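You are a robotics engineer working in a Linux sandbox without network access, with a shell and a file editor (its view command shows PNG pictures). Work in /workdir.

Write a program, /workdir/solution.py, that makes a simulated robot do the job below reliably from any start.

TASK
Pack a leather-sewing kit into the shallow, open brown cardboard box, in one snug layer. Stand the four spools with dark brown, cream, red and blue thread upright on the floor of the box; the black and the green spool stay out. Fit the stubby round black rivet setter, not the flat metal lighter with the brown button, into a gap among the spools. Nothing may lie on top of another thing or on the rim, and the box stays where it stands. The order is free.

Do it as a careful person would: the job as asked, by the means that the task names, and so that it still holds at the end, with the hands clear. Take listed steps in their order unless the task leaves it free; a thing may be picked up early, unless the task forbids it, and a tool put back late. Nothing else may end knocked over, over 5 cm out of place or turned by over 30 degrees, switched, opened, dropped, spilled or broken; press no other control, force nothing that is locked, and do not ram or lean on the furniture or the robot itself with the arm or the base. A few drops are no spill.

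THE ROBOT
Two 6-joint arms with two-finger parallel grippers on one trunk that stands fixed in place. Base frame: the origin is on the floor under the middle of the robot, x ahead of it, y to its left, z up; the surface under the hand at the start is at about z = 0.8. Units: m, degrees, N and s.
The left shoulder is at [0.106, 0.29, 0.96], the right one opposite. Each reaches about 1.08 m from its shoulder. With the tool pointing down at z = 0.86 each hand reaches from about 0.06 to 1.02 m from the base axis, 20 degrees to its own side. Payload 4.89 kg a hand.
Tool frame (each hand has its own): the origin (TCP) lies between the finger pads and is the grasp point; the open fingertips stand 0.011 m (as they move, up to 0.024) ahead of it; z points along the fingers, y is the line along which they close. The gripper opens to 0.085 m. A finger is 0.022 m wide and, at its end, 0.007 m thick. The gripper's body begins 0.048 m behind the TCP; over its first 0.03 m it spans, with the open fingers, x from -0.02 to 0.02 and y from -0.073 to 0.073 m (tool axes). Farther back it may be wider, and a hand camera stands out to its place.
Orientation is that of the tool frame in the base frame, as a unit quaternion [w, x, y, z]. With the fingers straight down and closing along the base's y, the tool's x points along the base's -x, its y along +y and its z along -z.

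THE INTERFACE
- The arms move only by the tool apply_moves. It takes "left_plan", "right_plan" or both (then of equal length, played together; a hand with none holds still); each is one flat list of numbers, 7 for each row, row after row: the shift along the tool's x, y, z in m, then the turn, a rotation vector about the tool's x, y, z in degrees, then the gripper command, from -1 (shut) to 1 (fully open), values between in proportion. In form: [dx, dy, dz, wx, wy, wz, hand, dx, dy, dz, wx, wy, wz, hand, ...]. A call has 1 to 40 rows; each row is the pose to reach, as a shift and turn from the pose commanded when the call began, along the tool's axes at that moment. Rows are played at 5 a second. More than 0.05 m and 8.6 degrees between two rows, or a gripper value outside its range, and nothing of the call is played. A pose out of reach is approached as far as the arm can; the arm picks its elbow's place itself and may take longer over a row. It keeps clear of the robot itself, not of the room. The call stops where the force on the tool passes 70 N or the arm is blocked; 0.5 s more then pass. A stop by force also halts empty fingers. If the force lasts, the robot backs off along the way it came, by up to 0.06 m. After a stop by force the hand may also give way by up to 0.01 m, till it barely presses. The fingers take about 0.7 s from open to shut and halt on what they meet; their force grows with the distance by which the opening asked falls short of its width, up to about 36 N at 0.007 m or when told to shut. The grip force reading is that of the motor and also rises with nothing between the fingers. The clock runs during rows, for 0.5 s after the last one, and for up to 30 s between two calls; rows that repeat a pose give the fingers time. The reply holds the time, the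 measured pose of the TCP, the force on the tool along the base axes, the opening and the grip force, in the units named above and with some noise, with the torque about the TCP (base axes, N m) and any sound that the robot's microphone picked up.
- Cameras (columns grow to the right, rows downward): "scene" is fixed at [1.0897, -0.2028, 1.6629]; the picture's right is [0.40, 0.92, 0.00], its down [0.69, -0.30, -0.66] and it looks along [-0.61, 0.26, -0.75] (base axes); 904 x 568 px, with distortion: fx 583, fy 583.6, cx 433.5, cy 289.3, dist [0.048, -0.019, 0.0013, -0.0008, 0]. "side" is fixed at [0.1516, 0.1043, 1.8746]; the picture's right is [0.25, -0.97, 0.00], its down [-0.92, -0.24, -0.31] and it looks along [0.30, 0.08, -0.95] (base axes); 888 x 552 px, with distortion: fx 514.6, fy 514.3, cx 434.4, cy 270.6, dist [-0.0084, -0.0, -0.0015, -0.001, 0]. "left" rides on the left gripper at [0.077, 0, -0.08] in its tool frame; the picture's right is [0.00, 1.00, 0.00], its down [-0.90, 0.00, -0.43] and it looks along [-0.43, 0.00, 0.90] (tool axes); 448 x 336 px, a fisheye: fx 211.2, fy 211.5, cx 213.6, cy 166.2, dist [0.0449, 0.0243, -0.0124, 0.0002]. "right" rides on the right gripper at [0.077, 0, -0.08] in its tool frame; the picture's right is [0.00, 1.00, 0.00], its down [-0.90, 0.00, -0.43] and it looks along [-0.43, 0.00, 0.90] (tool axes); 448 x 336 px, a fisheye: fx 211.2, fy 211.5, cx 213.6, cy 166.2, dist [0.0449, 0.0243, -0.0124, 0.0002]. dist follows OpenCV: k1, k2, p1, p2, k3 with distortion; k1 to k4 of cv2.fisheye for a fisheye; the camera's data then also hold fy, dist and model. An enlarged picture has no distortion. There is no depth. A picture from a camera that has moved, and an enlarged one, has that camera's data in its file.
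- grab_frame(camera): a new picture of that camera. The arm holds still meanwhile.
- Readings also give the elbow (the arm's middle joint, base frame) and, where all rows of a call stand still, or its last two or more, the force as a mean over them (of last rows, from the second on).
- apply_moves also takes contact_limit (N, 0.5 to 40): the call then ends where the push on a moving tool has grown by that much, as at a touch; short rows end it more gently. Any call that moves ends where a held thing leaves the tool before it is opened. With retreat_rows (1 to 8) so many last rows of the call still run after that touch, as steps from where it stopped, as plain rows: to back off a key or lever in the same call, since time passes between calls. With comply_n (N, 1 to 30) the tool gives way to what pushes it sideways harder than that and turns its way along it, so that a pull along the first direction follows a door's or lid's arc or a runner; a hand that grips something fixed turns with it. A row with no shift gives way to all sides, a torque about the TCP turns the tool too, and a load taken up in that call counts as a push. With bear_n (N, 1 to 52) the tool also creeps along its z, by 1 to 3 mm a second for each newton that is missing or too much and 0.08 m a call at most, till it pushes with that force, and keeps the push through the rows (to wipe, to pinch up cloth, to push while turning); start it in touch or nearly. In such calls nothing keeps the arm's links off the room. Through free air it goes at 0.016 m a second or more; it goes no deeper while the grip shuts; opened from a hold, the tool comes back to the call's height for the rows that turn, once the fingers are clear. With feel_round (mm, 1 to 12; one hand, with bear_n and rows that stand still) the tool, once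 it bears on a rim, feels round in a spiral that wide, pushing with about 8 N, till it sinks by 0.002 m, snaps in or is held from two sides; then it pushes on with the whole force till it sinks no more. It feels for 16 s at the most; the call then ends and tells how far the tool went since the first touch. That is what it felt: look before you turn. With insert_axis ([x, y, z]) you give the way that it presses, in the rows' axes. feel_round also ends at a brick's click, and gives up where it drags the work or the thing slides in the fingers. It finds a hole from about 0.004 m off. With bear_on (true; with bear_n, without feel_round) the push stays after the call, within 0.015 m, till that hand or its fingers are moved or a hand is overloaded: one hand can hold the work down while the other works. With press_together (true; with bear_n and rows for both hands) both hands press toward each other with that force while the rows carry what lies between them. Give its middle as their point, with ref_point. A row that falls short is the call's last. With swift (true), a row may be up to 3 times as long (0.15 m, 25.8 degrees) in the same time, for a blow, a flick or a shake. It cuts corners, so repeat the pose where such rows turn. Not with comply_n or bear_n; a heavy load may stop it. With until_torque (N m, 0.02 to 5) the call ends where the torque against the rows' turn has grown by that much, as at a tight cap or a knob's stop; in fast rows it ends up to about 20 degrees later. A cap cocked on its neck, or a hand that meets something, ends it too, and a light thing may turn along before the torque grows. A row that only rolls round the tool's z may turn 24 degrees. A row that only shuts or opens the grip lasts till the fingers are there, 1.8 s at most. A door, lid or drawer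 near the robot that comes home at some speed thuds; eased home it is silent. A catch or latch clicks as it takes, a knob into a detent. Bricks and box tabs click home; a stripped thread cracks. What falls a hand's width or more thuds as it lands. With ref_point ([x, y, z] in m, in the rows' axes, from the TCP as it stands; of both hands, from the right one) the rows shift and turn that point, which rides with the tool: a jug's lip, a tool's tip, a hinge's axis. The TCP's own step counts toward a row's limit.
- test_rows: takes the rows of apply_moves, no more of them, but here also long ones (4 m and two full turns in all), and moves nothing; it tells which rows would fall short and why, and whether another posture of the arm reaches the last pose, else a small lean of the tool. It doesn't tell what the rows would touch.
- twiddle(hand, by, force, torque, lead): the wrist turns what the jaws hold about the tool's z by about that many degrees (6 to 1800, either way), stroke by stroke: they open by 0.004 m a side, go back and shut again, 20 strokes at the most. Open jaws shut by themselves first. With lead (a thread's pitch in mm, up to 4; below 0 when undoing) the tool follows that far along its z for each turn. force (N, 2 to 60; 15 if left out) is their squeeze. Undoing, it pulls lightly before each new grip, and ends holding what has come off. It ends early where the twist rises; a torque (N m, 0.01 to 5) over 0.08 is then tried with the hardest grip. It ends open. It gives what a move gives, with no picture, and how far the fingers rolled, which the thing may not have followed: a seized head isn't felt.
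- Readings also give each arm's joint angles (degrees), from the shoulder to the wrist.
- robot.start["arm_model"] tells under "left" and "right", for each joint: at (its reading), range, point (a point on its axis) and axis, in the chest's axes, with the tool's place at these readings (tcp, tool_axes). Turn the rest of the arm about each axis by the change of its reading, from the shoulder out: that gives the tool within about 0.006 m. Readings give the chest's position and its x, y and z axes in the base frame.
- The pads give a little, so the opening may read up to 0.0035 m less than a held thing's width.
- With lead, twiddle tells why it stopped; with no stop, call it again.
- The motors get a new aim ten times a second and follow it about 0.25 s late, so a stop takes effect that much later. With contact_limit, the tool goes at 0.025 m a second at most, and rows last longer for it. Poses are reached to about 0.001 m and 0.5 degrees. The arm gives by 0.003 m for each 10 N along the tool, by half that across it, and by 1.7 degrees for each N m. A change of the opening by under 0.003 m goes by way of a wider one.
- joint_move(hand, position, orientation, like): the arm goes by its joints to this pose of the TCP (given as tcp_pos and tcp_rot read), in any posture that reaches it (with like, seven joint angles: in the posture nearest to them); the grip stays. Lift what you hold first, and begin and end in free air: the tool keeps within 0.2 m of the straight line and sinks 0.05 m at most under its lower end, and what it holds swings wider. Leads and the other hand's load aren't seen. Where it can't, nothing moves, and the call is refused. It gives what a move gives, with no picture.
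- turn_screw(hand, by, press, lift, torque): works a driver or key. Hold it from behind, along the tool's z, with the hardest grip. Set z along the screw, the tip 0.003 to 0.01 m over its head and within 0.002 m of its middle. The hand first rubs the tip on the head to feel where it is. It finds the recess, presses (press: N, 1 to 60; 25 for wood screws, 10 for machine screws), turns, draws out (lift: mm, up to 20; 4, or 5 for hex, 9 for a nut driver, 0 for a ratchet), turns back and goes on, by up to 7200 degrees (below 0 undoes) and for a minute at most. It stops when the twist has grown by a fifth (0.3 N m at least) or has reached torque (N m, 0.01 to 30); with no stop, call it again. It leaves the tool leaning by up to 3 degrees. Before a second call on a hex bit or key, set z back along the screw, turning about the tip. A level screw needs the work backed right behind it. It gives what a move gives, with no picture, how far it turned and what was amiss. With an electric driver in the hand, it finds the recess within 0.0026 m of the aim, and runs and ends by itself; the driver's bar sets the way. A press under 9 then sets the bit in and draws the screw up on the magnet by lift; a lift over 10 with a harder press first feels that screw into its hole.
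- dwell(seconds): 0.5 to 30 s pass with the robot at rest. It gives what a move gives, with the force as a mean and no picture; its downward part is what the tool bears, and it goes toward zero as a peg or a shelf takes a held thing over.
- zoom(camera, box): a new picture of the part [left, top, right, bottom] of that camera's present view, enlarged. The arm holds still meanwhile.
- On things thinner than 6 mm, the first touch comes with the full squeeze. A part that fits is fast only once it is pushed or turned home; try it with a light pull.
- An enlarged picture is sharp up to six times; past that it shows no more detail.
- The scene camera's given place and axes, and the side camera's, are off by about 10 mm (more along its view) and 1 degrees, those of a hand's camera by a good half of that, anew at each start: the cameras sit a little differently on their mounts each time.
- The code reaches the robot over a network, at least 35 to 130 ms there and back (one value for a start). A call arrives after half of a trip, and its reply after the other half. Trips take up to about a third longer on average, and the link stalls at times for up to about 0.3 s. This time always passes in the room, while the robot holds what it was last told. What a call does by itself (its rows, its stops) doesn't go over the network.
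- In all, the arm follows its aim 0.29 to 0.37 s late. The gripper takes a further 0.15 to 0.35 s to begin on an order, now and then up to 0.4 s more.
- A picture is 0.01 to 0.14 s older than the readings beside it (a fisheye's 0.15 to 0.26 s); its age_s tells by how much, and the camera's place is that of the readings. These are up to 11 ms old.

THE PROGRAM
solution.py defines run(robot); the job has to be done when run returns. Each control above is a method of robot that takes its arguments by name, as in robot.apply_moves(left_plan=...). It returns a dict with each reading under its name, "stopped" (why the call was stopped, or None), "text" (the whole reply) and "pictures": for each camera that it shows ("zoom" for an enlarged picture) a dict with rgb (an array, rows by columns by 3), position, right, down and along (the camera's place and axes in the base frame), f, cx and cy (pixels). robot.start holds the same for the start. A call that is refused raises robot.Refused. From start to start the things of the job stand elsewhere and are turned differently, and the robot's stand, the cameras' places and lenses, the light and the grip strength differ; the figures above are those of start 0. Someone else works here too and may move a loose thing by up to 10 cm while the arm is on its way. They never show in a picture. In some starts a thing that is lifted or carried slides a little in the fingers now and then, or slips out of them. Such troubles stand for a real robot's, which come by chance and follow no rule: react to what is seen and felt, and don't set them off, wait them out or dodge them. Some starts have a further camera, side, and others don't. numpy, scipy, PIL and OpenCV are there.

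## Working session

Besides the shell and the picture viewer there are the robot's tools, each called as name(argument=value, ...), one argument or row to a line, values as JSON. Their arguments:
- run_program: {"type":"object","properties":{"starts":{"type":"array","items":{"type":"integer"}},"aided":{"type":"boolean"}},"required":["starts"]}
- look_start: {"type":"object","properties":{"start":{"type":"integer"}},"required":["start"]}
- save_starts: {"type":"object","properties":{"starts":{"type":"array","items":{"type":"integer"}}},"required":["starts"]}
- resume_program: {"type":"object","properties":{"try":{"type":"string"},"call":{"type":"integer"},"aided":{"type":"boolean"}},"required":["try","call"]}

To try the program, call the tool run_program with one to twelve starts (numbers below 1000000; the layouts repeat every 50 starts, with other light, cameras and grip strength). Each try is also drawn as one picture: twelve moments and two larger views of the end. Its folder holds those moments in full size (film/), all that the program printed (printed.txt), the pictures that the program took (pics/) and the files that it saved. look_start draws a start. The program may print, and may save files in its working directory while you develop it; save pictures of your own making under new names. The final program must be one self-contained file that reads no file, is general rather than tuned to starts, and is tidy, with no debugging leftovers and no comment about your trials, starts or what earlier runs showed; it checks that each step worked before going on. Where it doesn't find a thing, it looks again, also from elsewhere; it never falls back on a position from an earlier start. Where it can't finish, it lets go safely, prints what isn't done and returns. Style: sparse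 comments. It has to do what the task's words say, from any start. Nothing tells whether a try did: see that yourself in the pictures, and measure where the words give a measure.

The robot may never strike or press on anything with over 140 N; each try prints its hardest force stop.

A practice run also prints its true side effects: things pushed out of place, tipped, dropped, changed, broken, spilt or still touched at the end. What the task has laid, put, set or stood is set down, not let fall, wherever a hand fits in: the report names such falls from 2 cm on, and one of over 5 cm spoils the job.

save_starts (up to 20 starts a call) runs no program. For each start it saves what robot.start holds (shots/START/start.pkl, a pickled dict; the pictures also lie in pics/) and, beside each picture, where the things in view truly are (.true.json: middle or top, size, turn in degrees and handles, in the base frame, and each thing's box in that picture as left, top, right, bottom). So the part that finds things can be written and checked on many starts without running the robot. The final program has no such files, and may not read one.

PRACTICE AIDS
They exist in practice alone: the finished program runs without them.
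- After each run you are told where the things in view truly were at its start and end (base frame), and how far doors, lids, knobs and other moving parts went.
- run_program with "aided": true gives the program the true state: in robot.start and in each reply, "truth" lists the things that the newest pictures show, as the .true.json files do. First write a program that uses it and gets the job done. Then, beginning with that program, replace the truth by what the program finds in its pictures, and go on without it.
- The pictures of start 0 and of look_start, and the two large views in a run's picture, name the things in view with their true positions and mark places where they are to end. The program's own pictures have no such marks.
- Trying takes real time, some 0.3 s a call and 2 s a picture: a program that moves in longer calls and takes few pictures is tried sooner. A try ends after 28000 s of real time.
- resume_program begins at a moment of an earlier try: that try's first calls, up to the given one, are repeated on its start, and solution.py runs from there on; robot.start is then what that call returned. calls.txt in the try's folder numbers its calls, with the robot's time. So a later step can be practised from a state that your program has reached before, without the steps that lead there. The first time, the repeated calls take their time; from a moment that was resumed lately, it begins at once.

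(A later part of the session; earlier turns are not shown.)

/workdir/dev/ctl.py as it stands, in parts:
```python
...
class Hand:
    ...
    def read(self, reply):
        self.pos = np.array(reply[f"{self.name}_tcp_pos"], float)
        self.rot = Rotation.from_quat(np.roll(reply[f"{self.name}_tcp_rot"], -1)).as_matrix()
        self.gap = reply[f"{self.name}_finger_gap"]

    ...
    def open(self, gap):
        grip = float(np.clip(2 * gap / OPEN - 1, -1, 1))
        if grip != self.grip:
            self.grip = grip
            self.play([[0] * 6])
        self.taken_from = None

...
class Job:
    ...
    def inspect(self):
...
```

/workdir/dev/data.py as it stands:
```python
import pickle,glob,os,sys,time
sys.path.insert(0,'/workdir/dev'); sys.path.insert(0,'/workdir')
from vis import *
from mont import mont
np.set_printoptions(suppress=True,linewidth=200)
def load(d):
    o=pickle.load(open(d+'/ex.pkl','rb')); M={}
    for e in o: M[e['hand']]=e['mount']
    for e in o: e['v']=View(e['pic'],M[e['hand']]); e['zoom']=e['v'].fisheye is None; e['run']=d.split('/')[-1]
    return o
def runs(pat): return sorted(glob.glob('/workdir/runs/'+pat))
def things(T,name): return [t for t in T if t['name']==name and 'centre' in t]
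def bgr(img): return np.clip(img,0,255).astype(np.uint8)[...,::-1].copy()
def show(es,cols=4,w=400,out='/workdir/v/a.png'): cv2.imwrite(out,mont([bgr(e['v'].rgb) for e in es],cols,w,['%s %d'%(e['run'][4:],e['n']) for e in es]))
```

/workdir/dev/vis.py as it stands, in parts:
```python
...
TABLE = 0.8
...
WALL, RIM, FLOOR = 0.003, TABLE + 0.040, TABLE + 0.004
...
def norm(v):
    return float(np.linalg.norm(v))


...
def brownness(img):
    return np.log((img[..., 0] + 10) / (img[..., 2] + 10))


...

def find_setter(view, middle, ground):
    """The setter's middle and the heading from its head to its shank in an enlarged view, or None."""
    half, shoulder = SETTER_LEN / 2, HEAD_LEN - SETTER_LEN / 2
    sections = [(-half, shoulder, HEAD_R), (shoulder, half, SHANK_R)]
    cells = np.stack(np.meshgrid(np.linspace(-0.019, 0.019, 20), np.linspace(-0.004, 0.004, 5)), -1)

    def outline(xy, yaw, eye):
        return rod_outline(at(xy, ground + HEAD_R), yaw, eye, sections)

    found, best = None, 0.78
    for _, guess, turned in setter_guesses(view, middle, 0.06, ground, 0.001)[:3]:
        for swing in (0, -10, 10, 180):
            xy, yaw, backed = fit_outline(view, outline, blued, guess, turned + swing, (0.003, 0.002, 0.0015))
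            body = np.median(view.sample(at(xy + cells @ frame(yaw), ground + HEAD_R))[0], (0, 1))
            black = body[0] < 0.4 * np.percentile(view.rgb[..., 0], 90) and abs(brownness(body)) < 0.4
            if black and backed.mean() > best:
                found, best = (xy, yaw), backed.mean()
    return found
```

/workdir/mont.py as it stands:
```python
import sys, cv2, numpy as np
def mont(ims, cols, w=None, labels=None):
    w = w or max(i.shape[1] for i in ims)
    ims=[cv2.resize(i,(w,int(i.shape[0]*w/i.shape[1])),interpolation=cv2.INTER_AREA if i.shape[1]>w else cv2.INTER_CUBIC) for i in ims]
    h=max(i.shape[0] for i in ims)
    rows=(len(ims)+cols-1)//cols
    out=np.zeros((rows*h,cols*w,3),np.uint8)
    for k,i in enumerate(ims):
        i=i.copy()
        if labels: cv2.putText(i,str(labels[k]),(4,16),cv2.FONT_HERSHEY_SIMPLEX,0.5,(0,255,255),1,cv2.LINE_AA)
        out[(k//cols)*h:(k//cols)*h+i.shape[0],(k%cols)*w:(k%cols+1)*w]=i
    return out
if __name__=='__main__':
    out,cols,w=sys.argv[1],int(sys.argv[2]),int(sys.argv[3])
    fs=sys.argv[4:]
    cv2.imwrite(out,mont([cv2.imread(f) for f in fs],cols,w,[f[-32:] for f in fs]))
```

run_program(
  starts=[150,151,152,153,154,155,156,157,158,159,160,161],
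  aided=true,
)

```text
start 150: the program ran to its end; ended at 367 s after 262 calls; force stops 0; side effects: none; picture: runs/020_start150/film.png
truly, at the start (base frame, m): thread spool middle [0.456, 0.272, 0.823], turned -148.0 degrees; gift box top [0.552, 0.141, 0.804], turned 104.0 degrees; thread spool middle [0.462, 0.545, 0.823], turned 5.0 degrees; thread spool middle [0.393, -0.122, 0.823], turned 115.0 degrees; thread spool middle [0.339, 0.096, 0.823], turned 14.0 degrees; rivet setter middle [0.855, 0.087, 0.81], turned -85.0 degrees; wool dauber middle [0.687, -0.093, 0.807], turned 112.0 degrees; wool dauber middle [0.702, -0.044, 0.807], turned 120.0 degrees; sanding block middle [0.655, -0.22, 0.815], turned -85.0 degrees; gift box middle [0.552, 0.141, 0.82], turned 104.0 degrees; glue brush middle [0.63, 0.7, 0.805], turned -86.0 degrees; leather panel middle [0.825, -0.13, 0.801], turned -98.0 degrees; moving jaw middle [0.809, 0.272, 0.935], slid to 0.0 (shut -0.006, open 0.015); clamp knob middle [0.76, 0.253, 0.88], turned to 0.0 degrees (shut -660.0, open 1800.0); door key middle [0.776, 0.634, 0.802], turned -10.0 degrees; edge slicker middle [0.688, -0.37, 0.812], turned -8.0 degrees
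truly, at the end (base frame, m): thread spool middle [0.596, 0.115, 0.827], turned -146.0 degrees; gift box top [0.552, 0.14, 0.804], turned 104.0 degrees; thread spool middle [0.507, 0.165, 0.827], turned 2.0 degrees; thread spool middle [0.58, 0.184, 0.827], turned 116.0 degrees; thread spool middle [0.524, 0.098, 0.827], turned 14.0 degrees; rivet setter middle [0.551, 0.141, 0.814], turned 14.0 degrees; hard felt block middle [0.68, -0.54, 0.809], turned -70.0 degrees; edge slicker middle [0.688, -0.37, 0.812], turned -8.0 degrees; glue brush middle [0.63, 0.7, 0.805], turned -86.0 degrees; edge burnisher plug middle [0.805, -0.597, 0.9], turned 180.0 degrees; sanding block middle [0.655, -0.22, 0.815], turned -85.0 degrees
truly, parts that move: moving jaw slides from -6 (shut) to 15 (open) mm: 0 at the start, 0 to 0 on the way, 0 at the end; clamp knob turns from -660 (shut) to 1800 (open) degrees: 0 at the start, 0 to 0 on the way, 0 at the end; lighter button slides from 0 (shut) to 3 (open) mm: -0 at the start, -0 to -0 on the way, -0 at the end; orange pouch flap turns from 0 (shut) to 165 (open) degrees: -0 at the start, -0 to -0 on the way, -0 at the end
262 The kit is packed.
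t 366.6 real 348

start 151: the program ran to its end; ended at 413 s after 297 calls; force stops 0; side effects: none; picture: runs/020_start151/film.png
truly, at the start (base frame, m): thread spool middle [0.432, 0.253, 0.823], turned 95.0 degrees; gift box top [0.562, 0.117, 0.804], turned 165.0 degrees; thread spool middle [0.372, 0.016, 0.823], turned -171.0 degrees; thread spool middle [0.357, -0.276, 0.823], turned -108.0 degrees; thread spool middle [0.526, -0.394, 0.823], turned 101.0 degrees; rivet setter middle [0.855, 0.087, 0.81], turned -85.0 degrees; gift box middle [0.562, 0.117, 0.82], turned 165.0 degrees; sanding block middle [0.655, -0.22, 0.815], turned -85.0 degrees; clamp knob middle [0.76, 0.253, 0.88], turned to 0.0 degrees (shut -660.0, open 1800.0); edge slicker middle [0.688, -0.37, 0.812], turned -8.0 degrees; moving jaw middle [0.809, 0.272, 0.935], slid to 0.0 (shut -0.006, open 0.015); wool dauber middle [0.687, -0.093, 0.807], turned 112.0 degrees; leather coaster middle [0.775, -0.3, 0.802], turned -30.0 degrees; wool dauber middle [0.702, -0.044, 0.807], turned 120.0 degrees; unstitched key pouch middle [0.905, 0.297, 1.06], turned -87.0 degrees; hard felt block middle [0.68, -0.54, 0.809], turned -70.0 degrees
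truly, at the end (base frame, m): thread spool middle [0.586, 0.073, 0.827], turned 95.0 degrees; gift box top [0.562, 0.117, 0.804], turned 165.0 degrees; thread spool middle [0.519, 0.091, 0.827], turned -170.0 degrees; thread spool middle [0.605, 0.144, 0.827], turned 126.0 degrees; thread spool middle [0.536, 0.162, 0.827], turned 96.0 degrees; rivet setter middle [0.56, 0.119, 0.814], turned -105.0 degrees; hard felt block middle [0.68, -0.54, 0.809], turned -70.0 degrees; edge slicker middle [0.688, -0.37, 0.812], turned -8.0 degrees; glue brush middle [0.63, 0.7, 0.805], turned -86.0 degrees; edge burnisher plug middle [0.805, -0.597, 0.9], turned 180.0 degrees; sanding block middle [0.655, -0.22, 0.815], turned -85.0 degrees
truly, parts that move: clamp knob turns from -660 (shut) to 1800 (open) degrees: 0 at the start, 0 to 0 on the way, 0 at the end; moving jaw slides from -6 (shut) to 15 (open) mm: 0 at the start, 0 to 0 on the way, 0 at the end; lighter button slides from 0 (shut) to 3 (open) mm: -0 at the start, -0 to -0 on the way, -0 at the end
67 Trying again: it slipped out of the fingers.
297 The kit is packed.
t 413.1 real 375

start 152: the program ran to its end; ended at 363 s after 252 calls; force stops 0; side effects: none; picture: runs/020_start152/film.png
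truly, at the start (base frame, m): thread spool middle [0.579, 0.244, 0.823], turned -150.0 degrees; gift box top [0.541, 0.043, 0.804], turned -80.0 degrees; thread spool middle [0.444, -0.077, 0.823], turned 77.0 degrees; thread spool middle [0.377, -0.437, 0.823], turned -46.0 degrees; thread spool middle [0.358, -0.351, 0.823], turned 21.0 degrees; rivet setter middle [0.855, 0.087, 0.81], turned -85.0 degrees; edge slicker middle [0.688, -0.37, 0.812], turned -8.0 degrees; leather coaster middle [0.775, -0.3, 0.802], turned -30.0 degrees; edge burnisher plug middle [0.805, -0.597, 0.9], turned 180.0 degrees; hard felt block middle [0.68, -0.54, 0.809], turned -70.0 degrees; sanding block middle [0.655, -0.22, 0.815], turned -85.0 degrees; gift box middle [0.541, 0.043, 0.82], turned -80.0 degrees; leather coaster middle [0.87, -0.37, 0.802], turned -60.0 degrees; wax tin lid middle [0.88, -0.49, 0.818], turned -90.0 degrees; clamp knob middle [0.76, 0.253, 0.88], turned to 0.0 degrees (shut -660.0, open 1800.0); wax tin middle [0.88, -0.49, 0.81], turned -90.0 degrees
truly, at the end (base frame, m): thread spool middle [0.511, 0.003, 0.827], turned -149.0 degrees; gift box top [0.542, 0.043, 0.804], turned -80.0 degrees; thread spool middle [0.572, 0.083, 0.827], turned 76.0 degrees; thread spool middle [0.585, 0.015, 0.827], turned -51.0 degrees; thread spool middle [0.498, 0.069, 0.827], turned 22.0 degrees; rivet setter middle [0.541, 0.041, 0.814], turned 10.0 degrees; hard felt block middle [0.68, -0.54, 0.809], turned -70.0 degrees; edge slicker middle [0.688, -0.37, 0.812], turned -8.0 degrees; glue brush middle [0.63, 0.7, 0.805], turned -86.0 degrees; edge burnisher plug middle [0.805, -0.597, 0.9], turned 180.0 degrees
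truly, parts that move: clamp knob turns from -660 (shut) to 1800 (open) degrees: 0 at the start, 0 to 0 on the way, 0 at the end; moving jaw slides from -6 (shut) to 15 (open) mm: 0 at the start, 0 to 0 on the way, 0 at the end; lighter button slides from 0 (shut) to 3 (open) mm: -0 at the start, -0 to -0 on the way, -0 at the end
252 The kit is packed.
t 362.5 real 326

start 153: the program ran to its end; ended at 343 s after 245 calls; force stops 0; side effects: none; picture: runs/020_start153/film.png
truly, at the start (base frame, m): thread spool middle [0.444, 0.217, 0.823], turned 106.0 degrees; gift box top [0.377, -0.067, 0.804], turned -109.0 degrees; thread spool middle [0.398, 0.29, 0.823], turned 126.0 degrees; thread spool middle [0.325, -0.209, 0.823], turned 107.0 degrees; thread spool middle [0.344, -0.357, 0.823], turned 81.0 degrees; rivet setter middle [0.805, 0.087, 0.81], turned -85.0 degrees; clamp knob middle [0.71, 0.253, 0.88], turned to 0.0 degrees (shut -660.0, open 1800.0); moving jaw middle [0.759, 0.272, 0.935], slid to 0.0 (shut -0.006, open 0.015); sanding block middle [0.605, -0.22, 0.815], turned -85.0 degrees; wool dauber middle [0.637, -0.093, 0.807], turned 112.0 degrees; wool dauber middle [0.652, -0.044, 0.807], turned 120.0 degrees; edge slicker middle [0.638, -0.37, 0.812], turned -8.0 degrees; unstitched key pouch middle [0.855, 0.297, 1.06], turned -87.0 degrees; gift box middle [0.377, -0.067, 0.82], turned -109.0 degrees; leather coaster middle [0.725, -0.3, 0.802], turned -30.0 degrees; leather panel middle [0.775, -0.13, 0.801], turned -98.0 degrees
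truly, at the end (base frame, m): thread spool middle [0.402, -0.113, 0.827], turned 106.0 degrees; gift box top [0.377, -0.068, 0.804], turned -109.0 degrees; thread spool middle [0.331, -0.089, 0.827], turned 126.0 degrees; thread spool middle [0.425, -0.047, 0.827], turned 106.0 degrees; thread spool middle [0.352, -0.024, 0.827], turned 81.0 degrees; rivet setter middle [0.376, -0.07, 0.814], turned -19.0 degrees; hard felt block middle [0.63, -0.54, 0.809], turned -70.0 degrees; edge slicker middle [0.638, -0.37, 0.812], turned -8.0 degrees; edge burnisher plug middle [0.755, -0.597, 0.9], turned 180.0 degrees; glue brush middle [0.58, 0.7, 0.805], turned -86.0 degrees; moving jaw middle [0.759, 0.272, 0.935], slid to 0.0 (shut -0.006, open 0.015); clamp knob middle [0.71, 0.253, 0.88], turned to 0.0 degrees (shut -660.0, open 1800.0); sanding block middle [0.605, -0.22, 0.815], turned -85.0 degrees; door key middle [0.726, 0.634, 0.802], turned -10.0 degrees
truly, parts that move: clamp knob turns from -660 (shut) to 1800 (open) degrees: 0 at the start, 0 to 0 on the way, 0 at the end; moving jaw slides from -6 (shut) to 15 (open) mm: 0 at the start, 0 to 0 on the way, 0 at the end; lighter button slides from 0 (shut) to 3 (open) mm: -0 at the start, -0 to -0 on the way, -0 at the end
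245 The kit is packed.
t 342.8 real 316

start 154: the program ran to its end; ended at 375 s after 260 calls; force stops 0; side effects: none; picture: runs/020_start154/film.png
truly, at the start (base frame, m): thread spool middle [0.443, 0.357, 0.823], turned 75.0 degrees; gift box top [0.451, -0.154, 0.804], turned -81.0 degrees; thread spool middle [0.516, 0.099, 0.823], turned 0.0 degrees; thread spool middle [0.448, -0.27, 0.823], turned 112.0 degrees; thread spool middle [0.494, -0.546, 0.823], turned -75.0 degrees; rivet setter middle [0.805, 0.137, 0.81], turned -85.0 degrees; hard felt block middle [0.63, -0.49, 0.809], turned -70.0 degrees; edge slicker middle [0.638, -0.32, 0.812], turned -8.0 degrees; edge burnisher plug middle [0.755, -0.547, 0.9], turned -180.0 degrees; leather coaster middle [0.725, -0.25, 0.802], turned -30.0 degrees; sanding block middle [0.605, -0.17, 0.815], turned -85.0 degrees; wool dauber middle [0.652, 0.006, 0.807], turned 120.0 degrees; wax tin lid middle [0.83, -0.44, 0.818], turned -90.0 degrees; wax tin middle [0.83, -0.44, 0.81], turned -90.0 degrees; wool dauber middle [0.637, -0.043, 0.807], turned 112.0 degrees; leather coaster middle [0.82, -0.32, 0.802], turned -60.0 degrees
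truly, at the end (base frame, m): thread spool middle [0.495, -0.183, 0.827], turned -103.0 degrees; gift box top [0.453, -0.152, 0.804], turned -81.0 degrees; thread spool middle [0.421, -0.193, 0.827], turned -1.0 degrees; thread spool middle [0.483, -0.112, 0.827], turned 126.0 degrees; thread spool middle [0.412, -0.124, 0.827], turned -75.0 degrees; rivet setter middle [0.452, -0.156, 0.814], turned 9.0 degrees; hard felt block middle [0.63, -0.49, 0.809], turned -70.0 degrees; edge burnisher plug middle [0.755, -0.547, 0.9], turned -180.0 degrees; moving jaw middle [0.759, 0.323, 0.935], slid to 0.0 (shut -0.006, open 0.015); clamp knob middle [0.71, 0.303, 0.88], turned to 0.0 degrees (shut -660.0, open 1800.0); edge slicker middle [0.638, -0.32, 0.812], turned -8.0 degrees; glue brush middle [0.58, 0.75, 0.805], turned -86.0 degrees; unstitched key pouch middle [0.855, 0.347, 1.06], turned -87.0 degrees; gift box middle [0.453, -0.152, 0.82], turned -81.0 degrees
truly, parts that move: moving jaw slides from -6 (shut) to 15 (open) mm: 0 at the start, 0 to 0 on the way, 0 at the end; clamp knob turns from -660 (shut) to 1800 (open) degrees: 0 at the start, 0 to 0 on the way, 0 at the end; lighter button slides from 0 (shut) to 3 (open) mm: -0 at the start, -0 to -0 on the way, -0 at the end
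260 The kit is packed.
t 374.5 real 347

start 155: the program ran to its end; ended at 335 s after 251 calls; force stops 0; side effects: none; picture: runs/020_start155/film.png
truly, at the start (base frame, m): thread spool middle [0.411, 0.398, 0.823], turned -134.0 degrees; gift box top [0.46, 0.017, 0.804], turned 157.0 degrees; thread spool middle [0.393, 0.235, 0.823], turned -79.0 degrees; thread spool middle [0.302, -0.083, 0.823], turned 30.0 degrees; thread spool middle [0.353, -0.162, 0.823], turned 47.0 degrees; rivet setter middle [0.805, 0.087, 0.81], turned -85.0 degrees; clamp knob middle [0.71, 0.253, 0.88], turned to 0.0 degrees (shut -660.0, open 1800.0); moving jaw middle [0.759, 0.272, 0.935], slid to 0.0 (shut -0.006, open 0.015); sanding block middle [0.605, -0.22, 0.815], turned -85.0 degrees; wool dauber middle [0.637, -0.093, 0.807], turned 112.0 degrees; unstitched key pouch middle [0.855, 0.297, 1.06], turned -87.0 degrees; wool dauber middle [0.652, -0.044, 0.807], turned 120.0 degrees; gift box middle [0.46, 0.017, 0.82], turned 157.0 degrees; edge slicker middle [0.638, -0.37, 0.812], turned -8.0 degrees; waxed thread middle [0.897, 0.307, 0.928]; leather coaster middle [0.725, -0.3, 0.802], turned -30.0 degrees
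truly, at the end (base frame, m): thread spool middle [0.415, -0.004, 0.827], turned -135.0 degrees; gift box top [0.461, 0.017, 0.804], turned 157.0 degrees; thread spool middle [0.477, -0.029, 0.827], turned -80.0 degrees; thread spool middle [0.506, 0.036, 0.827], turned 30.0 degrees; thread spool middle [0.444, 0.065, 0.827], turned 45.0 degrees; rivet setter middle [0.46, 0.016, 0.814], turned -113.0 degrees; hard felt block middle [0.63, -0.54, 0.809], turned -70.0 degrees; edge slicker middle [0.638, -0.37, 0.812], turned -8.0 degrees; edge burnisher plug middle [0.755, -0.597, 0.9], turned 180.0 degrees; glue brush middle [0.58, 0.7, 0.805], turned -86.0 degrees; moving jaw middle [0.759, 0.272, 0.935], slid to 0.0 (shut -0.006, open 0.015); clamp knob middle [0.71, 0.253, 0.88], turned to 0.0 degrees (shut -660.0, open 1800.0); sanding block middle [0.605, -0.22, 0.815], turned -85.0 degrees
truly, parts that move: clamp knob turns from -660 (shut) to 1800 (open) degrees: 0 at the start, 0 to 0 on the way, 0 at the end; moving jaw slides from -6 (shut) to 15 (open) mm: 0 at the start, 0 to 0 on the way, 0 at the end; lighter button slides from 0 (shut) to 3 (open) mm: -0 at the start, -0 to -0 on the way, -0 at the end
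251 The kit is packed.
t 335.2 real 332

start 156: the program ran to its end; ended at 328 s after 243 calls; force stops 0; side effects: none; picture: runs/020_start156/film.png
truly, at the start (base frame, m): thread spool middle [0.377, 0.288, 0.823], turned 19.0 degrees; gift box top [0.475, -0.011, 0.804], turned 154.0 degrees; thread spool middle [0.559, 0.193, 0.823], turned 139.0 degrees; thread spool middle [0.379, -0.136, 0.823], turned 78.0 degrees; thread spool middle [0.421, -0.431, 0.823], turned -119.0 degrees; rivet setter middle [0.855, 0.087, 0.81], turned -85.0 degrees; edge slicker middle [0.688, -0.37, 0.812], turned -8.0 degrees; sanding block middle [0.655, -0.22, 0.815], turned -85.0 degrees; leather coaster middle [0.775, -0.3, 0.802], turned -30.0 degrees; leather coaster middle [0.87, -0.37, 0.802], turned -60.0 degrees; leather coaster middle [0.885, -0.26, 0.802], turned -90.0 degrees; wool dauber middle [0.687, -0.093, 0.807], turned 112.0 degrees; leather panel middle [0.825, -0.13, 0.801], turned -98.0 degrees; hard felt block middle [0.68, -0.54, 0.809], turned -70.0 degrees; clamp knob middle [0.76, 0.253, 0.88], turned to 0.0 degrees (shut -660.0, open 1800.0); edge burnisher plug middle [0.805, -0.597, 0.9], turned 180.0 degrees
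truly, at the end (base frame, m): thread spool middle [0.429, -0.03, 0.827], turned 19.0 degrees; gift box top [0.475, -0.011, 0.804], turned 154.0 degrees; thread spool middle [0.488, -0.059, 0.827], turned 138.0 degrees; thread spool middle [0.522, 0.008, 0.827], turned 79.0 degrees; thread spool middle [0.459, 0.039, 0.827], turned -125.0 degrees; rivet setter middle [0.473, -0.008, 0.814], turned -116.0 degrees; hard felt block middle [0.68, -0.54, 0.809], turned -70.0 degrees; edge slicker middle [0.688, -0.37, 0.812], turned -8.0 degrees; glue brush middle [0.63, 0.7, 0.805], turned -86.0 degrees; edge burnisher plug middle [0.805, -0.597, 0.9], turned 180.0 degrees
truly, parts that move: clamp knob turns from -660 (shut) to 1800 (open) degrees: 0 at the start, 0 to 0 on the way, 0 at the end; moving jaw slides from -6 (shut) to 15 (open) mm: 0 at the start, 0 to 0 on the way, 0 at the end; lighter button slides from 0 (shut) to 3 (open) mm: -0 at the start, -0 to -0 on the way, -0 at the end
243 The kit is packed.
t 328.1 real 303

start 157: the program ran to its end; ended at 353 s after 255 calls; force stops 0; side effects: none; picture: runs/020_start157/film.png
truly, at the start (base frame, m): thread spool middle [0.514, 0.119, 0.823], turned 125.0 degrees; gift box top [0.43, -0.067, 0.804], turned -97.0 degrees; thread spool middle [0.498, 0.281, 0.823], turned 10.0 degrees; thread spool middle [0.471, -0.333, 0.823], turned 156.0 degrees; thread spool middle [0.616, -0.319, 0.823], turned -29.0 degrees; rivet setter middle [0.905, 0.087, 0.81], turned -85.0 degrees; edge slicker middle [0.738, -0.37, 0.812], turned -8.0 degrees; sanding block middle [0.705, -0.22, 0.815], turned -85.0 degrees; gift box middle [0.43, -0.067, 0.82], turned -97.0 degrees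; clamp knob middle [0.81, 0.253, 0.88], turned to 0.0 degrees (shut -660.0, open 1800.0); wool dauber middle [0.752, -0.044, 0.807], turned 120.0 degrees; hard felt block middle [0.73, -0.54, 0.809], turned -70.0 degrees; wool dauber middle [0.737, -0.093, 0.807], turned 112.0 degrees; moving jaw middle [0.859, 0.272, 0.935], slid to 0.0 (shut -0.006, open 0.015); leather coaster middle [0.825, -0.3, 0.802], turned -30.0 degrees; edge burnisher plug middle [0.855, -0.597, 0.9], turned 180.0 degrees
truly, at the end (base frame, m): thread spool middle [0.462, -0.105, 0.827], turned 124.0 degrees; gift box top [0.43, -0.068, 0.804], turned -97.0 degrees; thread spool middle [0.472, -0.039, 0.827], turned 4.0 degrees; thread spool middle [0.396, -0.028, 0.827], turned 155.0 degrees; thread spool middle [0.389, -0.098, 0.827], turned -31.0 degrees; rivet setter middle [0.43, -0.069, 0.814], turned -7.0 degrees; hard felt block middle [0.73, -0.54, 0.809], turned -70.0 degrees; edge slicker middle [0.738, -0.37, 0.812], turned -8.0 degrees
truly, parts that move: clamp knob turns from -660 (shut) to 1800 (open) degrees: 0 at the start, 0 to 0 on the way, 0 at the end; moving jaw slides from -6 (shut) to 15 (open) mm: 0 at the start, 0 to 0 on the way, 0 at the end; lighter button slides from 0 (shut) to 3 (open) mm: -0 at the start, -0 to -0 on the way, -0 at the end
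255 The kit is packed.
t 352.8 real 342

start 158: the program ran to its end; ended at 353 s after 256 calls; force stops 0; side effects: none; picture: runs/020_start158/film.png
truly, at the start (base frame, m): thread spool middle [0.479, 0.162, 0.823], turned -174.0 degrees; gift box top [0.38, -0.149, 0.804], turned -180.0 degrees; thread spool middle [0.541, 0.053, 0.823], turned -78.0 degrees; thread spool middle [0.441, -0.33, 0.823], turned 130.0 degrees; thread spool middle [0.527, -0.28, 0.823], turned -163.0 degrees; rivet setter middle [0.855, 0.037, 0.81], turned -85.0 degrees; edge slicker middle [0.688, -0.42, 0.812], turned -8.0 degrees; clamp knob middle [0.76, 0.203, 0.88], turned to 0.0 degrees (shut -660.0, open 1800.0); moving jaw middle [0.809, 0.223, 0.935], slid to 0.0 (shut -0.006, open 0.015); sanding block middle [0.655, -0.27, 0.815], turned -85.0 degrees; hard felt block middle [0.68, -0.59, 0.809], turned -70.0 degrees; leather coaster middle [0.775, -0.35, 0.802], turned -30.0 degrees; edge burnisher plug middle [0.805, -0.647, 0.9], turned -180.0 degrees; unstitched key pouch middle [0.905, 0.247, 1.06], turned -87.0 degrees; wool dauber middle [0.702, -0.094, 0.807], turned 120.0 degrees; wool dauber middle [0.687, -0.143, 0.807], turned 112.0 degrees
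truly, at the end (base frame, m): thread spool middle [0.419, -0.187, 0.827], turned 6.0 degrees; gift box top [0.382, -0.149, 0.804], turned -180.0 degrees; thread spool middle [0.348, -0.187, 0.827], turned -78.0 degrees; thread spool middle [0.416, -0.112, 0.827], turned 130.0 degrees; thread spool middle [0.346, -0.113, 0.827], turned -161.0 degrees; rivet setter middle [0.379, -0.147, 0.814], turned -90.0 degrees; glue brush middle [0.63, 0.65, 0.805], turned -86.0 degrees; edge slicker middle [0.688, -0.42, 0.812], turned -8.0 degrees; hard felt block middle [0.68, -0.59, 0.809], turned -70.0 degrees; sanding block middle [0.655, -0.27, 0.815], turned -85.0 degrees; edge burnisher plug middle [0.805, -0.647, 0.9], turned -180.0 degrees
truly, parts that move: clamp knob turns from -660 (shut) to 1800 (open) degrees: 0 at the start, 0 to 0 on the way, 0 at the end; moving jaw slides from -6 (shut) to 15 (open) mm: 0 at the start, 0 to 0 on the way, 0 at the end; lighter button slides from 0 (shut) to 3 (open) mm: -0 at the start, -0 to -0 on the way, -0 at the end
256 The kit is packed.
t 353.4 real 318

start 159: the program ran to its end; ended at 350 s after 254 calls; force stops 0; side effects: none; picture: runs/020_start159/film.png
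truly, at the start (base frame, m): thread spool middle [0.508, 0.097, 0.823], turned -31.0 degrees; gift box top [0.464, -0.154, 0.804], turned 146.0 degrees; thread spool middle [0.424, 0.141, 0.823], turned -146.0 degrees; thread spool middle [0.322, -0.173, 0.823], turned 146.0 degrees; thread spool middle [0.511, -0.512, 0.823], turned -135.0 degrees; rivet setter middle [0.805, 0.087, 0.81], turned -85.0 degrees; edge slicker middle [0.638, -0.37, 0.812], turned -8.0 degrees; moving jaw middle [0.759, 0.272, 0.935], slid to 0.0 (shut -0.006, open 0.015); clamp knob middle [0.71, 0.253, 0.88], turned to 0.0 degrees (shut -660.0, open 1800.0); leather coaster middle [0.725, -0.3, 0.802], turned -30.0 degrees; edge burnisher plug middle [0.755, -0.597, 0.9], turned 180.0 degrees; leather coaster middle [0.82, -0.37, 0.802], turned -60.0 degrees; wax tin lid middle [0.83, -0.49, 0.818], turned -90.0 degrees; sanding block middle [0.605, -0.22, 0.815], turned -85.0 degrees; hard felt block middle [0.63, -0.54, 0.809], turned -70.0 degrees; wax tin middle [0.83, -0.49, 0.81], turned -90.0 degrees
truly, at the end (base frame, m): thread spool middle [0.471, -0.204, 0.827], turned -30.0 degrees; gift box top [0.464, -0.154, 0.804], turned 146.0 degrees; thread spool middle [0.414, -0.164, 0.827], turned -145.0 degrees; thread spool middle [0.513, -0.144, 0.827], turned -175.0 degrees; thread spool middle [0.455, -0.103, 0.827], turned -136.0 degrees; rivet setter middle [0.462, -0.152, 0.814], turned -124.0 degrees; hard felt block middle [0.63, -0.54, 0.809], turned -70.0 degrees; edge slicker middle [0.638, -0.37, 0.812], turned -8.0 degrees; edge burnisher plug middle [0.755, -0.597, 0.9], turned 180.0 degrees; glue brush middle [0.58, 0.7, 0.805], turned -86.0 degrees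; moving jaw middle [0.759, 0.272, 0.935], slid to 0.0 (shut -0.006, open 0.015); clamp knob middle [0.71, 0.253, 0.88], turned to 0.0 degrees (shut -660.0, open 1800.0); sanding block middle [0.605, -0.22, 0.815], turned -85.0 degrees
truly, parts that move: moving jaw slides from -6 (shut) to 15 (open) mm: 0 at the start, 0 to 0 on the way, 0 at the end; clamp knob turns from -660 (shut) to 1800 (open) degrees: 0 at the start, 0 to 0 on the way, 0 at the end; lighter button slides from 0 (shut) to 3 (open) mm: -0 at the start, -0 to -0 on the way, -0 at the end
254 The kit is packed.
t 350.1 real 326

start 160: the program ran to its end; ended at 336 s after 230 calls; force stops 0; side effects: none; picture: runs/020_start160/film.png
truly, at the start (base frame, m): thread spool middle [0.512, 0.148, 0.823], turned 99.0 degrees; gift box top [0.422, 0.031, 0.804], turned -85.0 degrees; thread spool middle [0.574, 0.23, 0.823], turned 2.0 degrees; thread spool middle [0.536, -0.38, 0.823], turned 27.0 degrees; thread spool middle [0.344, -0.433, 0.823], turned -19.0 degrees; rivet setter middle [0.855, 0.137, 0.81], turned -85.0 degrees; moving jaw middle [0.809, 0.323, 0.935], slid to 0.0 (shut -0.006, open 0.015); clamp knob middle [0.76, 0.303, 0.88], turned to 0.0 degrees (shut -660.0, open 1800.0); unstitched key pouch middle [0.905, 0.347, 1.06], turned -87.0 degrees; edge slicker middle [0.688, -0.32, 0.812], turned -8.0 degrees; waxed thread middle [0.947, 0.357, 0.928]; hard felt block middle [0.68, -0.49, 0.809], turned -70.0 degrees; wool dauber middle [0.702, 0.006, 0.807], turned 120.0 degrees; mini lighter middle [0.869, 0.123, 0.806], turned -75.0 degrees; sanding block middle [0.655, -0.17, 0.815], turned -85.0 degrees; edge burnisher plug middle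 [0.805, -0.547, 0.9], turned -180.0 degrees
truly, at the end (base frame, m): thread spool middle [0.39, -0.007, 0.827], turned 104.0 degrees; gift box top [0.423, 0.031, 0.804], turned -85.0 degrees; thread spool middle [0.464, 0.0, 0.827], turned 0.0 degrees; thread spool middle [0.383, 0.064, 0.827], turned 29.0 degrees; thread spool middle [0.457, 0.07, 0.827], turned -19.0 degrees; rivet setter middle [0.424, 0.031, 0.814], turned 5.0 degrees; hard felt block middle [0.68, -0.49, 0.809], turned -70.0 degrees; edge burnisher plug middle [0.805, -0.547, 0.9], turned -180.0 degrees; clamp knob middle [0.76, 0.303, 0.88], turned to 0.0 degrees (shut -660.0, open 1800.0); edge slicker middle [0.688, -0.32, 0.812], turned -8.0 degrees; moving jaw middle [0.809, 0.323, 0.935], slid to 0.0 (shut -0.006, open 0.015); glue brush middle [0.63, 0.75, 0.805], turned -86.0 degrees
truly, parts that move: moving jaw slides from -6 (shut) to 15 (open) mm: 0 at the start, 0 to 0 on the way, 0 at the end; clamp knob turns from -660 (shut) to 1800 (open) degrees: 0 at the start, 0 to 0 on the way, 0 at the end; lighter button slides from 0 (shut) to 3 (open) mm: -0 at the start, -0 to -0 on the way, -0 at the end
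230 The kit is packed.
t 336.5 real 309

start 161: the program ran to its end; ended at 354 s after 249 calls; force stops 0; side effects: none; picture: runs/020_start161/film.png
truly, at the start (base frame, m): thread spool middle [0.314, 0.071, 0.823], turned 128.0 degrees; gift box top [0.483, -0.018, 0.804], turned 6.0 degrees; thread spool middle [0.517, 0.109, 0.823], turned 71.0 degrees; thread spool middle [0.304, -0.081, 0.823], turned 143.0 degrees; thread spool middle [0.315, -0.402, 0.823], turned 113.0 degrees; rivet setter middle [0.805, 0.137, 0.81], turned -85.0 degrees; moving jaw middle [0.759, 0.323, 0.935], slid to 0.0 (shut -0.006, open 0.015); clamp knob middle [0.71, 0.303, 0.88], turned to 0.0 degrees (shut -660.0, open 1800.0); edge burnisher plug middle [0.755, -0.547, 0.9], turned -180.0 degrees; hard felt block middle [0.63, -0.49, 0.809], turned -70.0 degrees; unstitched key pouch middle [0.855, 0.347, 1.06], turned -87.0 degrees; edge slicker middle [0.638, -0.32, 0.812], turned -8.0 degrees; wax tin lid middle [0.83, -0.44, 0.818], turned -90.0 degrees; wax tin middle [0.83, -0.44, 0.81], turned -90.0 degrees; harness needle middle [0.903, 0.332, 1.079], turned -82.0 degrees; leather coaster middle [0.725, -0.25, 0.802], turned -30.0 degrees
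truly, at the end (base frame, m): thread spool middle [0.522, -0.05, 0.827], turned -53.0 degrees; gift box top [0.484, -0.017, 0.804], turned 6.0 degrees; thread spool middle [0.452, -0.057, 0.827], turned 85.0 degrees; thread spool middle [0.515, 0.022, 0.827], turned 142.0 degrees; thread spool middle [0.445, 0.016, 0.827], turned 114.0 degrees; rivet setter middle [0.481, -0.014, 0.814], turned -84.0 degrees; hard felt block middle [0.63, -0.49, 0.809], turned -70.0 degrees; edge burnisher plug middle [0.755, -0.547, 0.9], turned -180.0 degrees; moving jaw middle [0.759, 0.323, 0.935], slid to 0.0 (shut -0.006, open 0.015); clamp knob middle [0.71, 0.303, 0.88], turned to 0.0 degrees (shut -660.0, open 1800.0); edge slicker middle [0.638, -0.32, 0.812], turned -8.0 degrees; glue brush middle [0.58, 0.75, 0.805], turned -86.0 degrees; unstitched key pouch middle [0.855, 0.347, 1.06], turned -87.0 degrees
truly, parts that move: moving jaw slides from -6 (shut) to 15 (open) mm: 0 at the start, 0 to 0 on the way, 0 at the end; clamp knob turns from -660 (shut) to 1800 (open) degrees: 0 at the start, 0 to 0 on the way, 0 at the end; burnisher switch turns from -22 (shut) to 22 (open) degrees: -22 at the start, -22 to -22 on the way, -22 at the end; lighter button slides from 0 (shut) to 3 (open) mm: -0 at the start, -0 to -0 on the way, -0 at the end
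249 The kit is packed.
t 354.1 real 323
```

```bash
cd /workdir && cat dev/tk.py | head -40; cat > dev/tm.py <<'E'
from data import *
import re
for d in sum((runs(p) for p in sys.argv[1:]),[]):
    o=load(d); log=open(d+'/log.txt').read()
    L=[t for e in o for t in things(e['truth'],'mini lighter')]
    out=[d[-8:], 'lighter d %.1f yaw %s'%(norm(np.array(L[0]['centre'])-L[-1]['centre'])*1000,L[-1]['yaw']-L[0]['yaw'])]
    out.append('survey %d'%sum('survey' in e['tag'] for e in o))
    out.append('spot W%d Z%d'%(sum('spot_setter' in e['tag'] and not e['zoom'] for e in o),sum('spot_setter' in e['tag'] and e['zoom'] for e in o)))
    out.append('close %d'%sum(e['tag']=='zoom<fetch_setter' for e in o))
    out.append('boxlooks %d'%sum(e['tag'].startswith('zoom<find_box') for e in o))
    out.append('spoollooks %d'%sum('next_spool' in e['tag'] for e in o))
    out.append('search %d'%sum('search' in e['tag'] for e in o))
    out.append('snugs %d'%len(re.findall('grasp<pick<snug',log)))
    out.append(re.findall(r'grasp<fetch_setter (\[.*?\] gap \S+) F \[.*?\] +(rivet \[.*?\])?',log))
    print(*out)
E
python3 dev/tm.py '020*'
```

```text
from data import *
import vis
G={}
def spy(thread,flange):
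    global last; r=np.log((thread+3)/(flange+3)); last=[r[0]-r[1],r[2]-r[1],r[2]-r[0],r.mean()]; return orig(thread,flange)
orig=vis.colour_name; vis.colour_name=spy
for d in sum((runs(p) for p in sys.argv[1:]),[]):
    if not os.path.exists(d+'/ex.pkl'): continue
    names={}; nn=0
    for e in load(d):
        v=e['v']
        if 'next_spool' not in e['tag'] or e['zoom'] or v.pos[2]>1.01: continue
        nn+=1
        if nn>25: continue
        for t in things(e['truth'],'thread spool'):
            c=np.array(t['centre'])
            if c[2]<0.825 and abs(norm(c[:2]-v.pos[:2])-0.077)<0.006 and abs(v.project(c)[0]-v.centre[0])<15:
                xy=fit_top(v,c[:2],0.847)
                if xy is None: print('miss',e['run'],e['n']); continue
                n=vis.thread_colour(v,xy); G.setdefault(n,[]).append(last); names.setdefault(t['yaw'],set()).add(n)
    print(d[-7:],sorted('/'.join(s) for s in names.values()))
for k,a in G.items(): print(k,len(a),np.round(np.min(a,0),2),np.round(np.max(a,0),2))
start150 lighter d 0.0 yaw 0.0 survey 12 spot W1 Z2 close 1 boxlooks 10 spoollooks 6 search 0 snugs 4 [('[0.8525, 0.0866, 0.8307] gap 0.0447', 'rivet [0, 0, 21]')]
start151 lighter d 0.0 yaw -1.0 survey 12 spot W1 Z1 close 1 boxlooks 11 spoollooks 11 search 1 snugs 4 [('[0.8535, 0.0874, 0.8306] gap 0.0447', 'rivet [-1, -1, 21]')]
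start152 lighter d 1.0 yaw -1.0 survey 12 spot W1 Z1 close 1 boxlooks 10 spoollooks 6 search 0 snugs 4 [('[0.8535, 0.0847, 0.8308] gap 0.0444', 'rivet [2, 0, 21]')]
start153 lighter d 0.0 yaw 0.0 survey 12 spot W1 Z1 close 1 boxlooks 10 spoollooks 4 search 0 snugs 4 [('[0.8018, 0.0855, 0.8307] gap 0.0444', 'rivet [1, 0, 21]')]
start154 lighter d 0.0 yaw 0.0 survey 12 spot W1 Z1 close 1 boxlooks 10 spoollooks 4 search 0 snugs 4 [('[0.8041, 0.1352, 0.8307] gap 0.0444', 'rivet [2, 0, 21]')]
start155 lighter d 0.0 yaw -1.0 survey 12 spot W1 Z1 close 1 boxlooks 10 spoollooks 4 search 0 snugs 4 [('[0.8031, 0.0887, 0.8306] gap 0.0444', 'rivet [-2, 0, 21]')]
start156 lighter d 1.4 yaw -3.0 survey 12 spot W1 Z1 close 1 boxlooks 10 spoollooks 4 search 0 snugs 4 [('[0.8554, 0.0857, 0.8305] gap 0.0444', 'rivet [1, 0, 21]')]
start157 lighter d 0.0 yaw 0.0 survey 12 spot W1 Z1 close 1 boxlooks 10 spoollooks 6 search 0 snugs 4 [('[0.9021, 0.0872, 0.8308] gap 0.0448', 'rivet [-1, 0, 21]')]
start158 lighter d 0.0 yaw 0.0 survey 12 spot W1 Z1 close 1 boxlooks 10 spoollooks 6 search 0 snugs 4 [('[0.8547, 0.0343, 0.8306] gap 0.0444', 'rivet [3, 0, 21]')]
start159 lighter d 0.0 yaw 0.0 survey 12 spot W1 Z1 close 1 boxlooks 10 spoollooks 4 search 0 snugs 4 [('[0.8027, 0.0876, 0.8307] gap 0.0444', 'rivet [-1, 0, 21]')]
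start160 lighter d 0.0 yaw 0.0 survey 12 spot W1 Z1 close 1 boxlooks 10 spoollooks 4 search 0 snugs 4 [('[0.8537, 0.1379, 0.8305] gap 0.0446', 'rivet [-1, 0, 21]')]
start161 lighter d 1.0 yaw -1.0 survey 12 spot W1 Z1 close 1 boxlooks 10 spoollooks 4 search 0 snugs 4 [('[0.803, 0.1364, 0.8305] gap 0.0445', 'rivet [1, 0, 21]')]
```

```bash
cd /workdir && python3 dev/tk.py '020*' '019*' '018*' '017*' '014*' | tail -45; cat > dev/ts.py <<'E'
from data import *
import vis,inspect
src=inspect.getsource(vis.find_setter)
src=src.replace('found, best = None, 0.78','rows=[]').replace('''            if black and backed.mean() > best:
                found, best = (xy, yaw), backed.mean()
    return found''','''            rows.append((backed.mean(),*xy,yaw,body[0]/np.percentile(view.rgb[..., 0], 90),brownness(body)))
    return np.array(rows)''').replace('def find_setter','def q')
exec(src)
R={}
for d in sum((runs(p) for p in sys.argv[1:]),[]):
    o=load(d); T=[]
    for e in o:
        T=e['truth'] or T; v=e['v']
        if not e['zoom']: continue
        kind='spot' if 'spot_setter' in e['tag'] else 'close' if e['tag']=='zoom<fetch_setter' else 'box' if e['tag'].startswith('zoom<find_box') else None
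        if not kind: continue
        g=FLOOR if kind=='box' else TABLE
        ray=v.axes[:,2]; 
        u=(np.array(v.rgb.shape[1::-1])/2-v.centre)/v.focal; ray=v.axes@np.r_[u,1]; mid=(v.pos+ray*(g+0.01-v.pos[2])/ray[2])[:2]
        S=[np.array(t['centre'][:2]) for t in things(T,'rivet setter')]
        rows=q(v,mid,g)
        if not len(rows): 
            if S and norm(S[0]-mid)<0.05: print('none',e['run'],e['n'])
            continue
        near=np.array([bool(S) and norm(r[1:3]-S[0])<0.006 for r in rows])
        if S and norm(S[0]-mid)<0.05:
            if near.any(): R.setdefault(kind,[]).append(rows[near][rows[near,0].argmax()][[0,4,5]])
            else: print('miss',e['run'],e['n'])
        bad=rows[~near]; bad=bad[(bad[:,4]<0.4)&(abs(bad[:,5])<0.4)]
        if len(bad): R.setdefault(kind+' false',[]).append(bad[bad[:,0].argmax()][[0,4,5]])
for k,a in R.items(): print(k,len(a),np.round(np.min(a,0),2),np.round(np.median(a,0),2),np.round(np.max(a,0),2))
E
python3 dev/ts.py '020*' '018*' '014*'
```

```text
tart150 ['red']
tart151 []
tart152 ['blue', 'cream', 'red']
tart153 ['blue', 'cream', 'dark brown', 'red']
tart154 ['cream', 'cream']
tart155 ['blue', 'cream', 'dark brown', 'red']
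tart156 ['blue', 'cream', 'dark brown', 'red']
tart157 ['blue', 'cream', 'dark brown', 'red']
tart158 ['cream', 'dark brown']
tart159 ['blue', 'dark brown', 'red']
tart160 ['blue', 'cream', 'dark brown']
tart161 ['blue', 'dark brown', 'red']
tart107 ['blue', 'cream', 'dark brown', 'red']
tart110 ['blue', 'cream', 'dark brown', 'red']
miss 019_start111 98
tart111 ['blue', 'dark brown', 'red']
tart112 ['cream', 'dark brown']
tart113 ['blue', 'cream', 'cream', 'red']
tart114 ['blue']
tart102 ['blue', 'cream', 'cream', 'dark brown', 'red']
tart105 ['blue', 'blue', 'cream', 'red', 'red']
tart106 ['cream', 'cream', 'dark brown']
tart109 ['blue', 'blue', 'red', 'red']
tart100 ['blue', 'cream', 'dark brown', 'red']
tart101 ['blue', 'cream', 'dark brown', 'dark brown', 'red']
tart103 ['blue', 'cream', 'dark brown', 'dark brown', 'red', 'red']
tart104 ['blue', 'cream', 'dark brown', 'red', 'red']
tart108 ['blue', 'blue', 'blue', 'dark brown', 'red']
start51 ['blue', 'cream', 'dark brown', 'red']
start52 ['blue', 'cream', 'red']
start55 ['cream', 'dark brown']
start57 ['cream', 'dark brown']
start62 ['blue', 'cream', 'dark brown']
start69 ['blue', 'blue', 'cream', 'dark brown', 'red']
red 27 [ 0.63  0.05 -0.88 -1.42] [ 0.94  0.13 -0.53 -0.77]
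cream 29 [ 0.01 -0.08 -0.2  -0.97] [ 0.24  0.05 -0.04  0.16]
blue 30 [-0.36  0.32  0.52 -1.78] [-0.2   0.44  0.8  -0.77]
dark brown 26 [ 0.24 -0.02 -0.52 -2.29] [ 0.54  0.09 -0.16 -1.01]
spot false 3 [ 0.61  0.03 -0.31] [ 0.71  0.04 -0.16] [ 0.77  0.19 -0.1 ]
spot 22 [ 0.92  0.09 -0.26] [ 0.99  0.11 -0.18] [ 1.    0.15 -0.02]
close 22 [ 0.93  0.1  -0.25] [ 0.99  0.11 -0.18] [ 1.    0.12 -0.08]
close false 15 [ 0.05  0.09 -0.13] [ 0.12  0.1  -0.06] [ 0.32  0.12 -0.01]
box 22 [ 0.83  0.1  -0.27] [ 0.99  0.11 -0.14] [ 1.    0.13 -0.07]
box false 25 [ 0.27  0.12 -0.4 ] [0.4  0.34 0.01] [0.77 0.39 0.14]
```

```bash
cd /workdir && python3 dev/tq2.py '019*' '020*'; cat >> dev/ts.py <<'E'
E
python3 - <<'E'
s=open('/workdir/dev/ts.py').read()
s=s.replace("        if len(bad): R.set","        if len(bad) and bad[:,0].max()>0.6: ES.append(e); print(e['run'],e['n'],kind,np.round(bad[bad[:,0].argmax()],3))\n        if kind=='box' and near.any() and rows[near,0].max()<0.92: ES.append(e); print('weak',e['run'],e['n'],rows[near,0].max())\n        if len(bad): R.set").replace("R={}","R={};ES=[]")+"\nshow(ES[:12],4,400)\n"
open('/workdir/dev/ts.py','w').write(s)
E
python3 dev/ts.py '020*' '018*' '014*'
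```

```text
019_start111 98 False [1.    1.    6.491 0.545 0.79  0.053 0.009] err 1.3
seen keep r step15 step50 plain paler err
zoom 552
[[1.    1.    6.45  0.762 0.897 0.004 0.082 0.072]
 [1.    1.    6.464 0.802 0.963 0.004 0.104 0.203]
 [1.    1.    6.524 1.006 1.264 0.006 0.201 0.894]
 [1.    1.    6.579 1.432 1.768 0.019 0.26  1.869]
 [1.    1.    6.6   1.695 2.256 0.024 0.279 2.109]]
wide 84
[[1.    0.972 6.459 0.454 0.67  0.004 0.009 0.061]
 [1.    1.    6.47  0.468 0.717 0.009 0.018 0.206]
 [1.    1.    6.544 0.732 0.929 0.031 0.071 0.871]
 [1.    1.    6.602 1.087 1.188 0.116 0.122 1.668]
 [1.    1.    6.606 1.402 1.444 0.131 0.207 2.055]]
020_start150 233 spot [  0.773   0.526   0.107 131.781   0.031  -0.102]
020_start158 133 box [ 0.613  0.309 -0.13  83.168  0.13   0.042]
weak 020_start158 255 0.8266666666666667
weak 020_start161 248 0.8666666666666667
018_start105 81 box [  0.773   0.46    0.011 426.614   0.146  -0.396]
014_start51 208 spot [  0.707   0.538   0.155 227.894   0.187  -0.315]
014_start52 229 spot [  0.613   0.5     0.076 130.214   0.037  -0.164]
weak 014_start62 238 0.8266666666666667
spot false 3 [ 0.61  0.03 -0.31] [ 0.71  0.04 -0.16] [ 0.77  0.19 -0.1 ]
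spot 22 [ 0.92  0.09 -0.26] [ 0.99  0.11 -0.18] [ 1.    0.15 -0.02]
close 22 [ 0.93  0.1  -0.25] [ 0.99  0.11 -0.18] [ 1.    0.12 -0.08]
close false 15 [ 0.05  0.09 -0.13] [ 0.12  0.1  -0.06] [ 0.32  0.12 -0.01]
box 22 [ 0.83  0.1  -0.27] [ 0.99  0.11 -0.14] [ 1.    0.13 -0.07]
box false 25 [ 0.27  0.12 -0.4 ] [0.4  0.34 0.01] [0.77 0.39 0.14]
```

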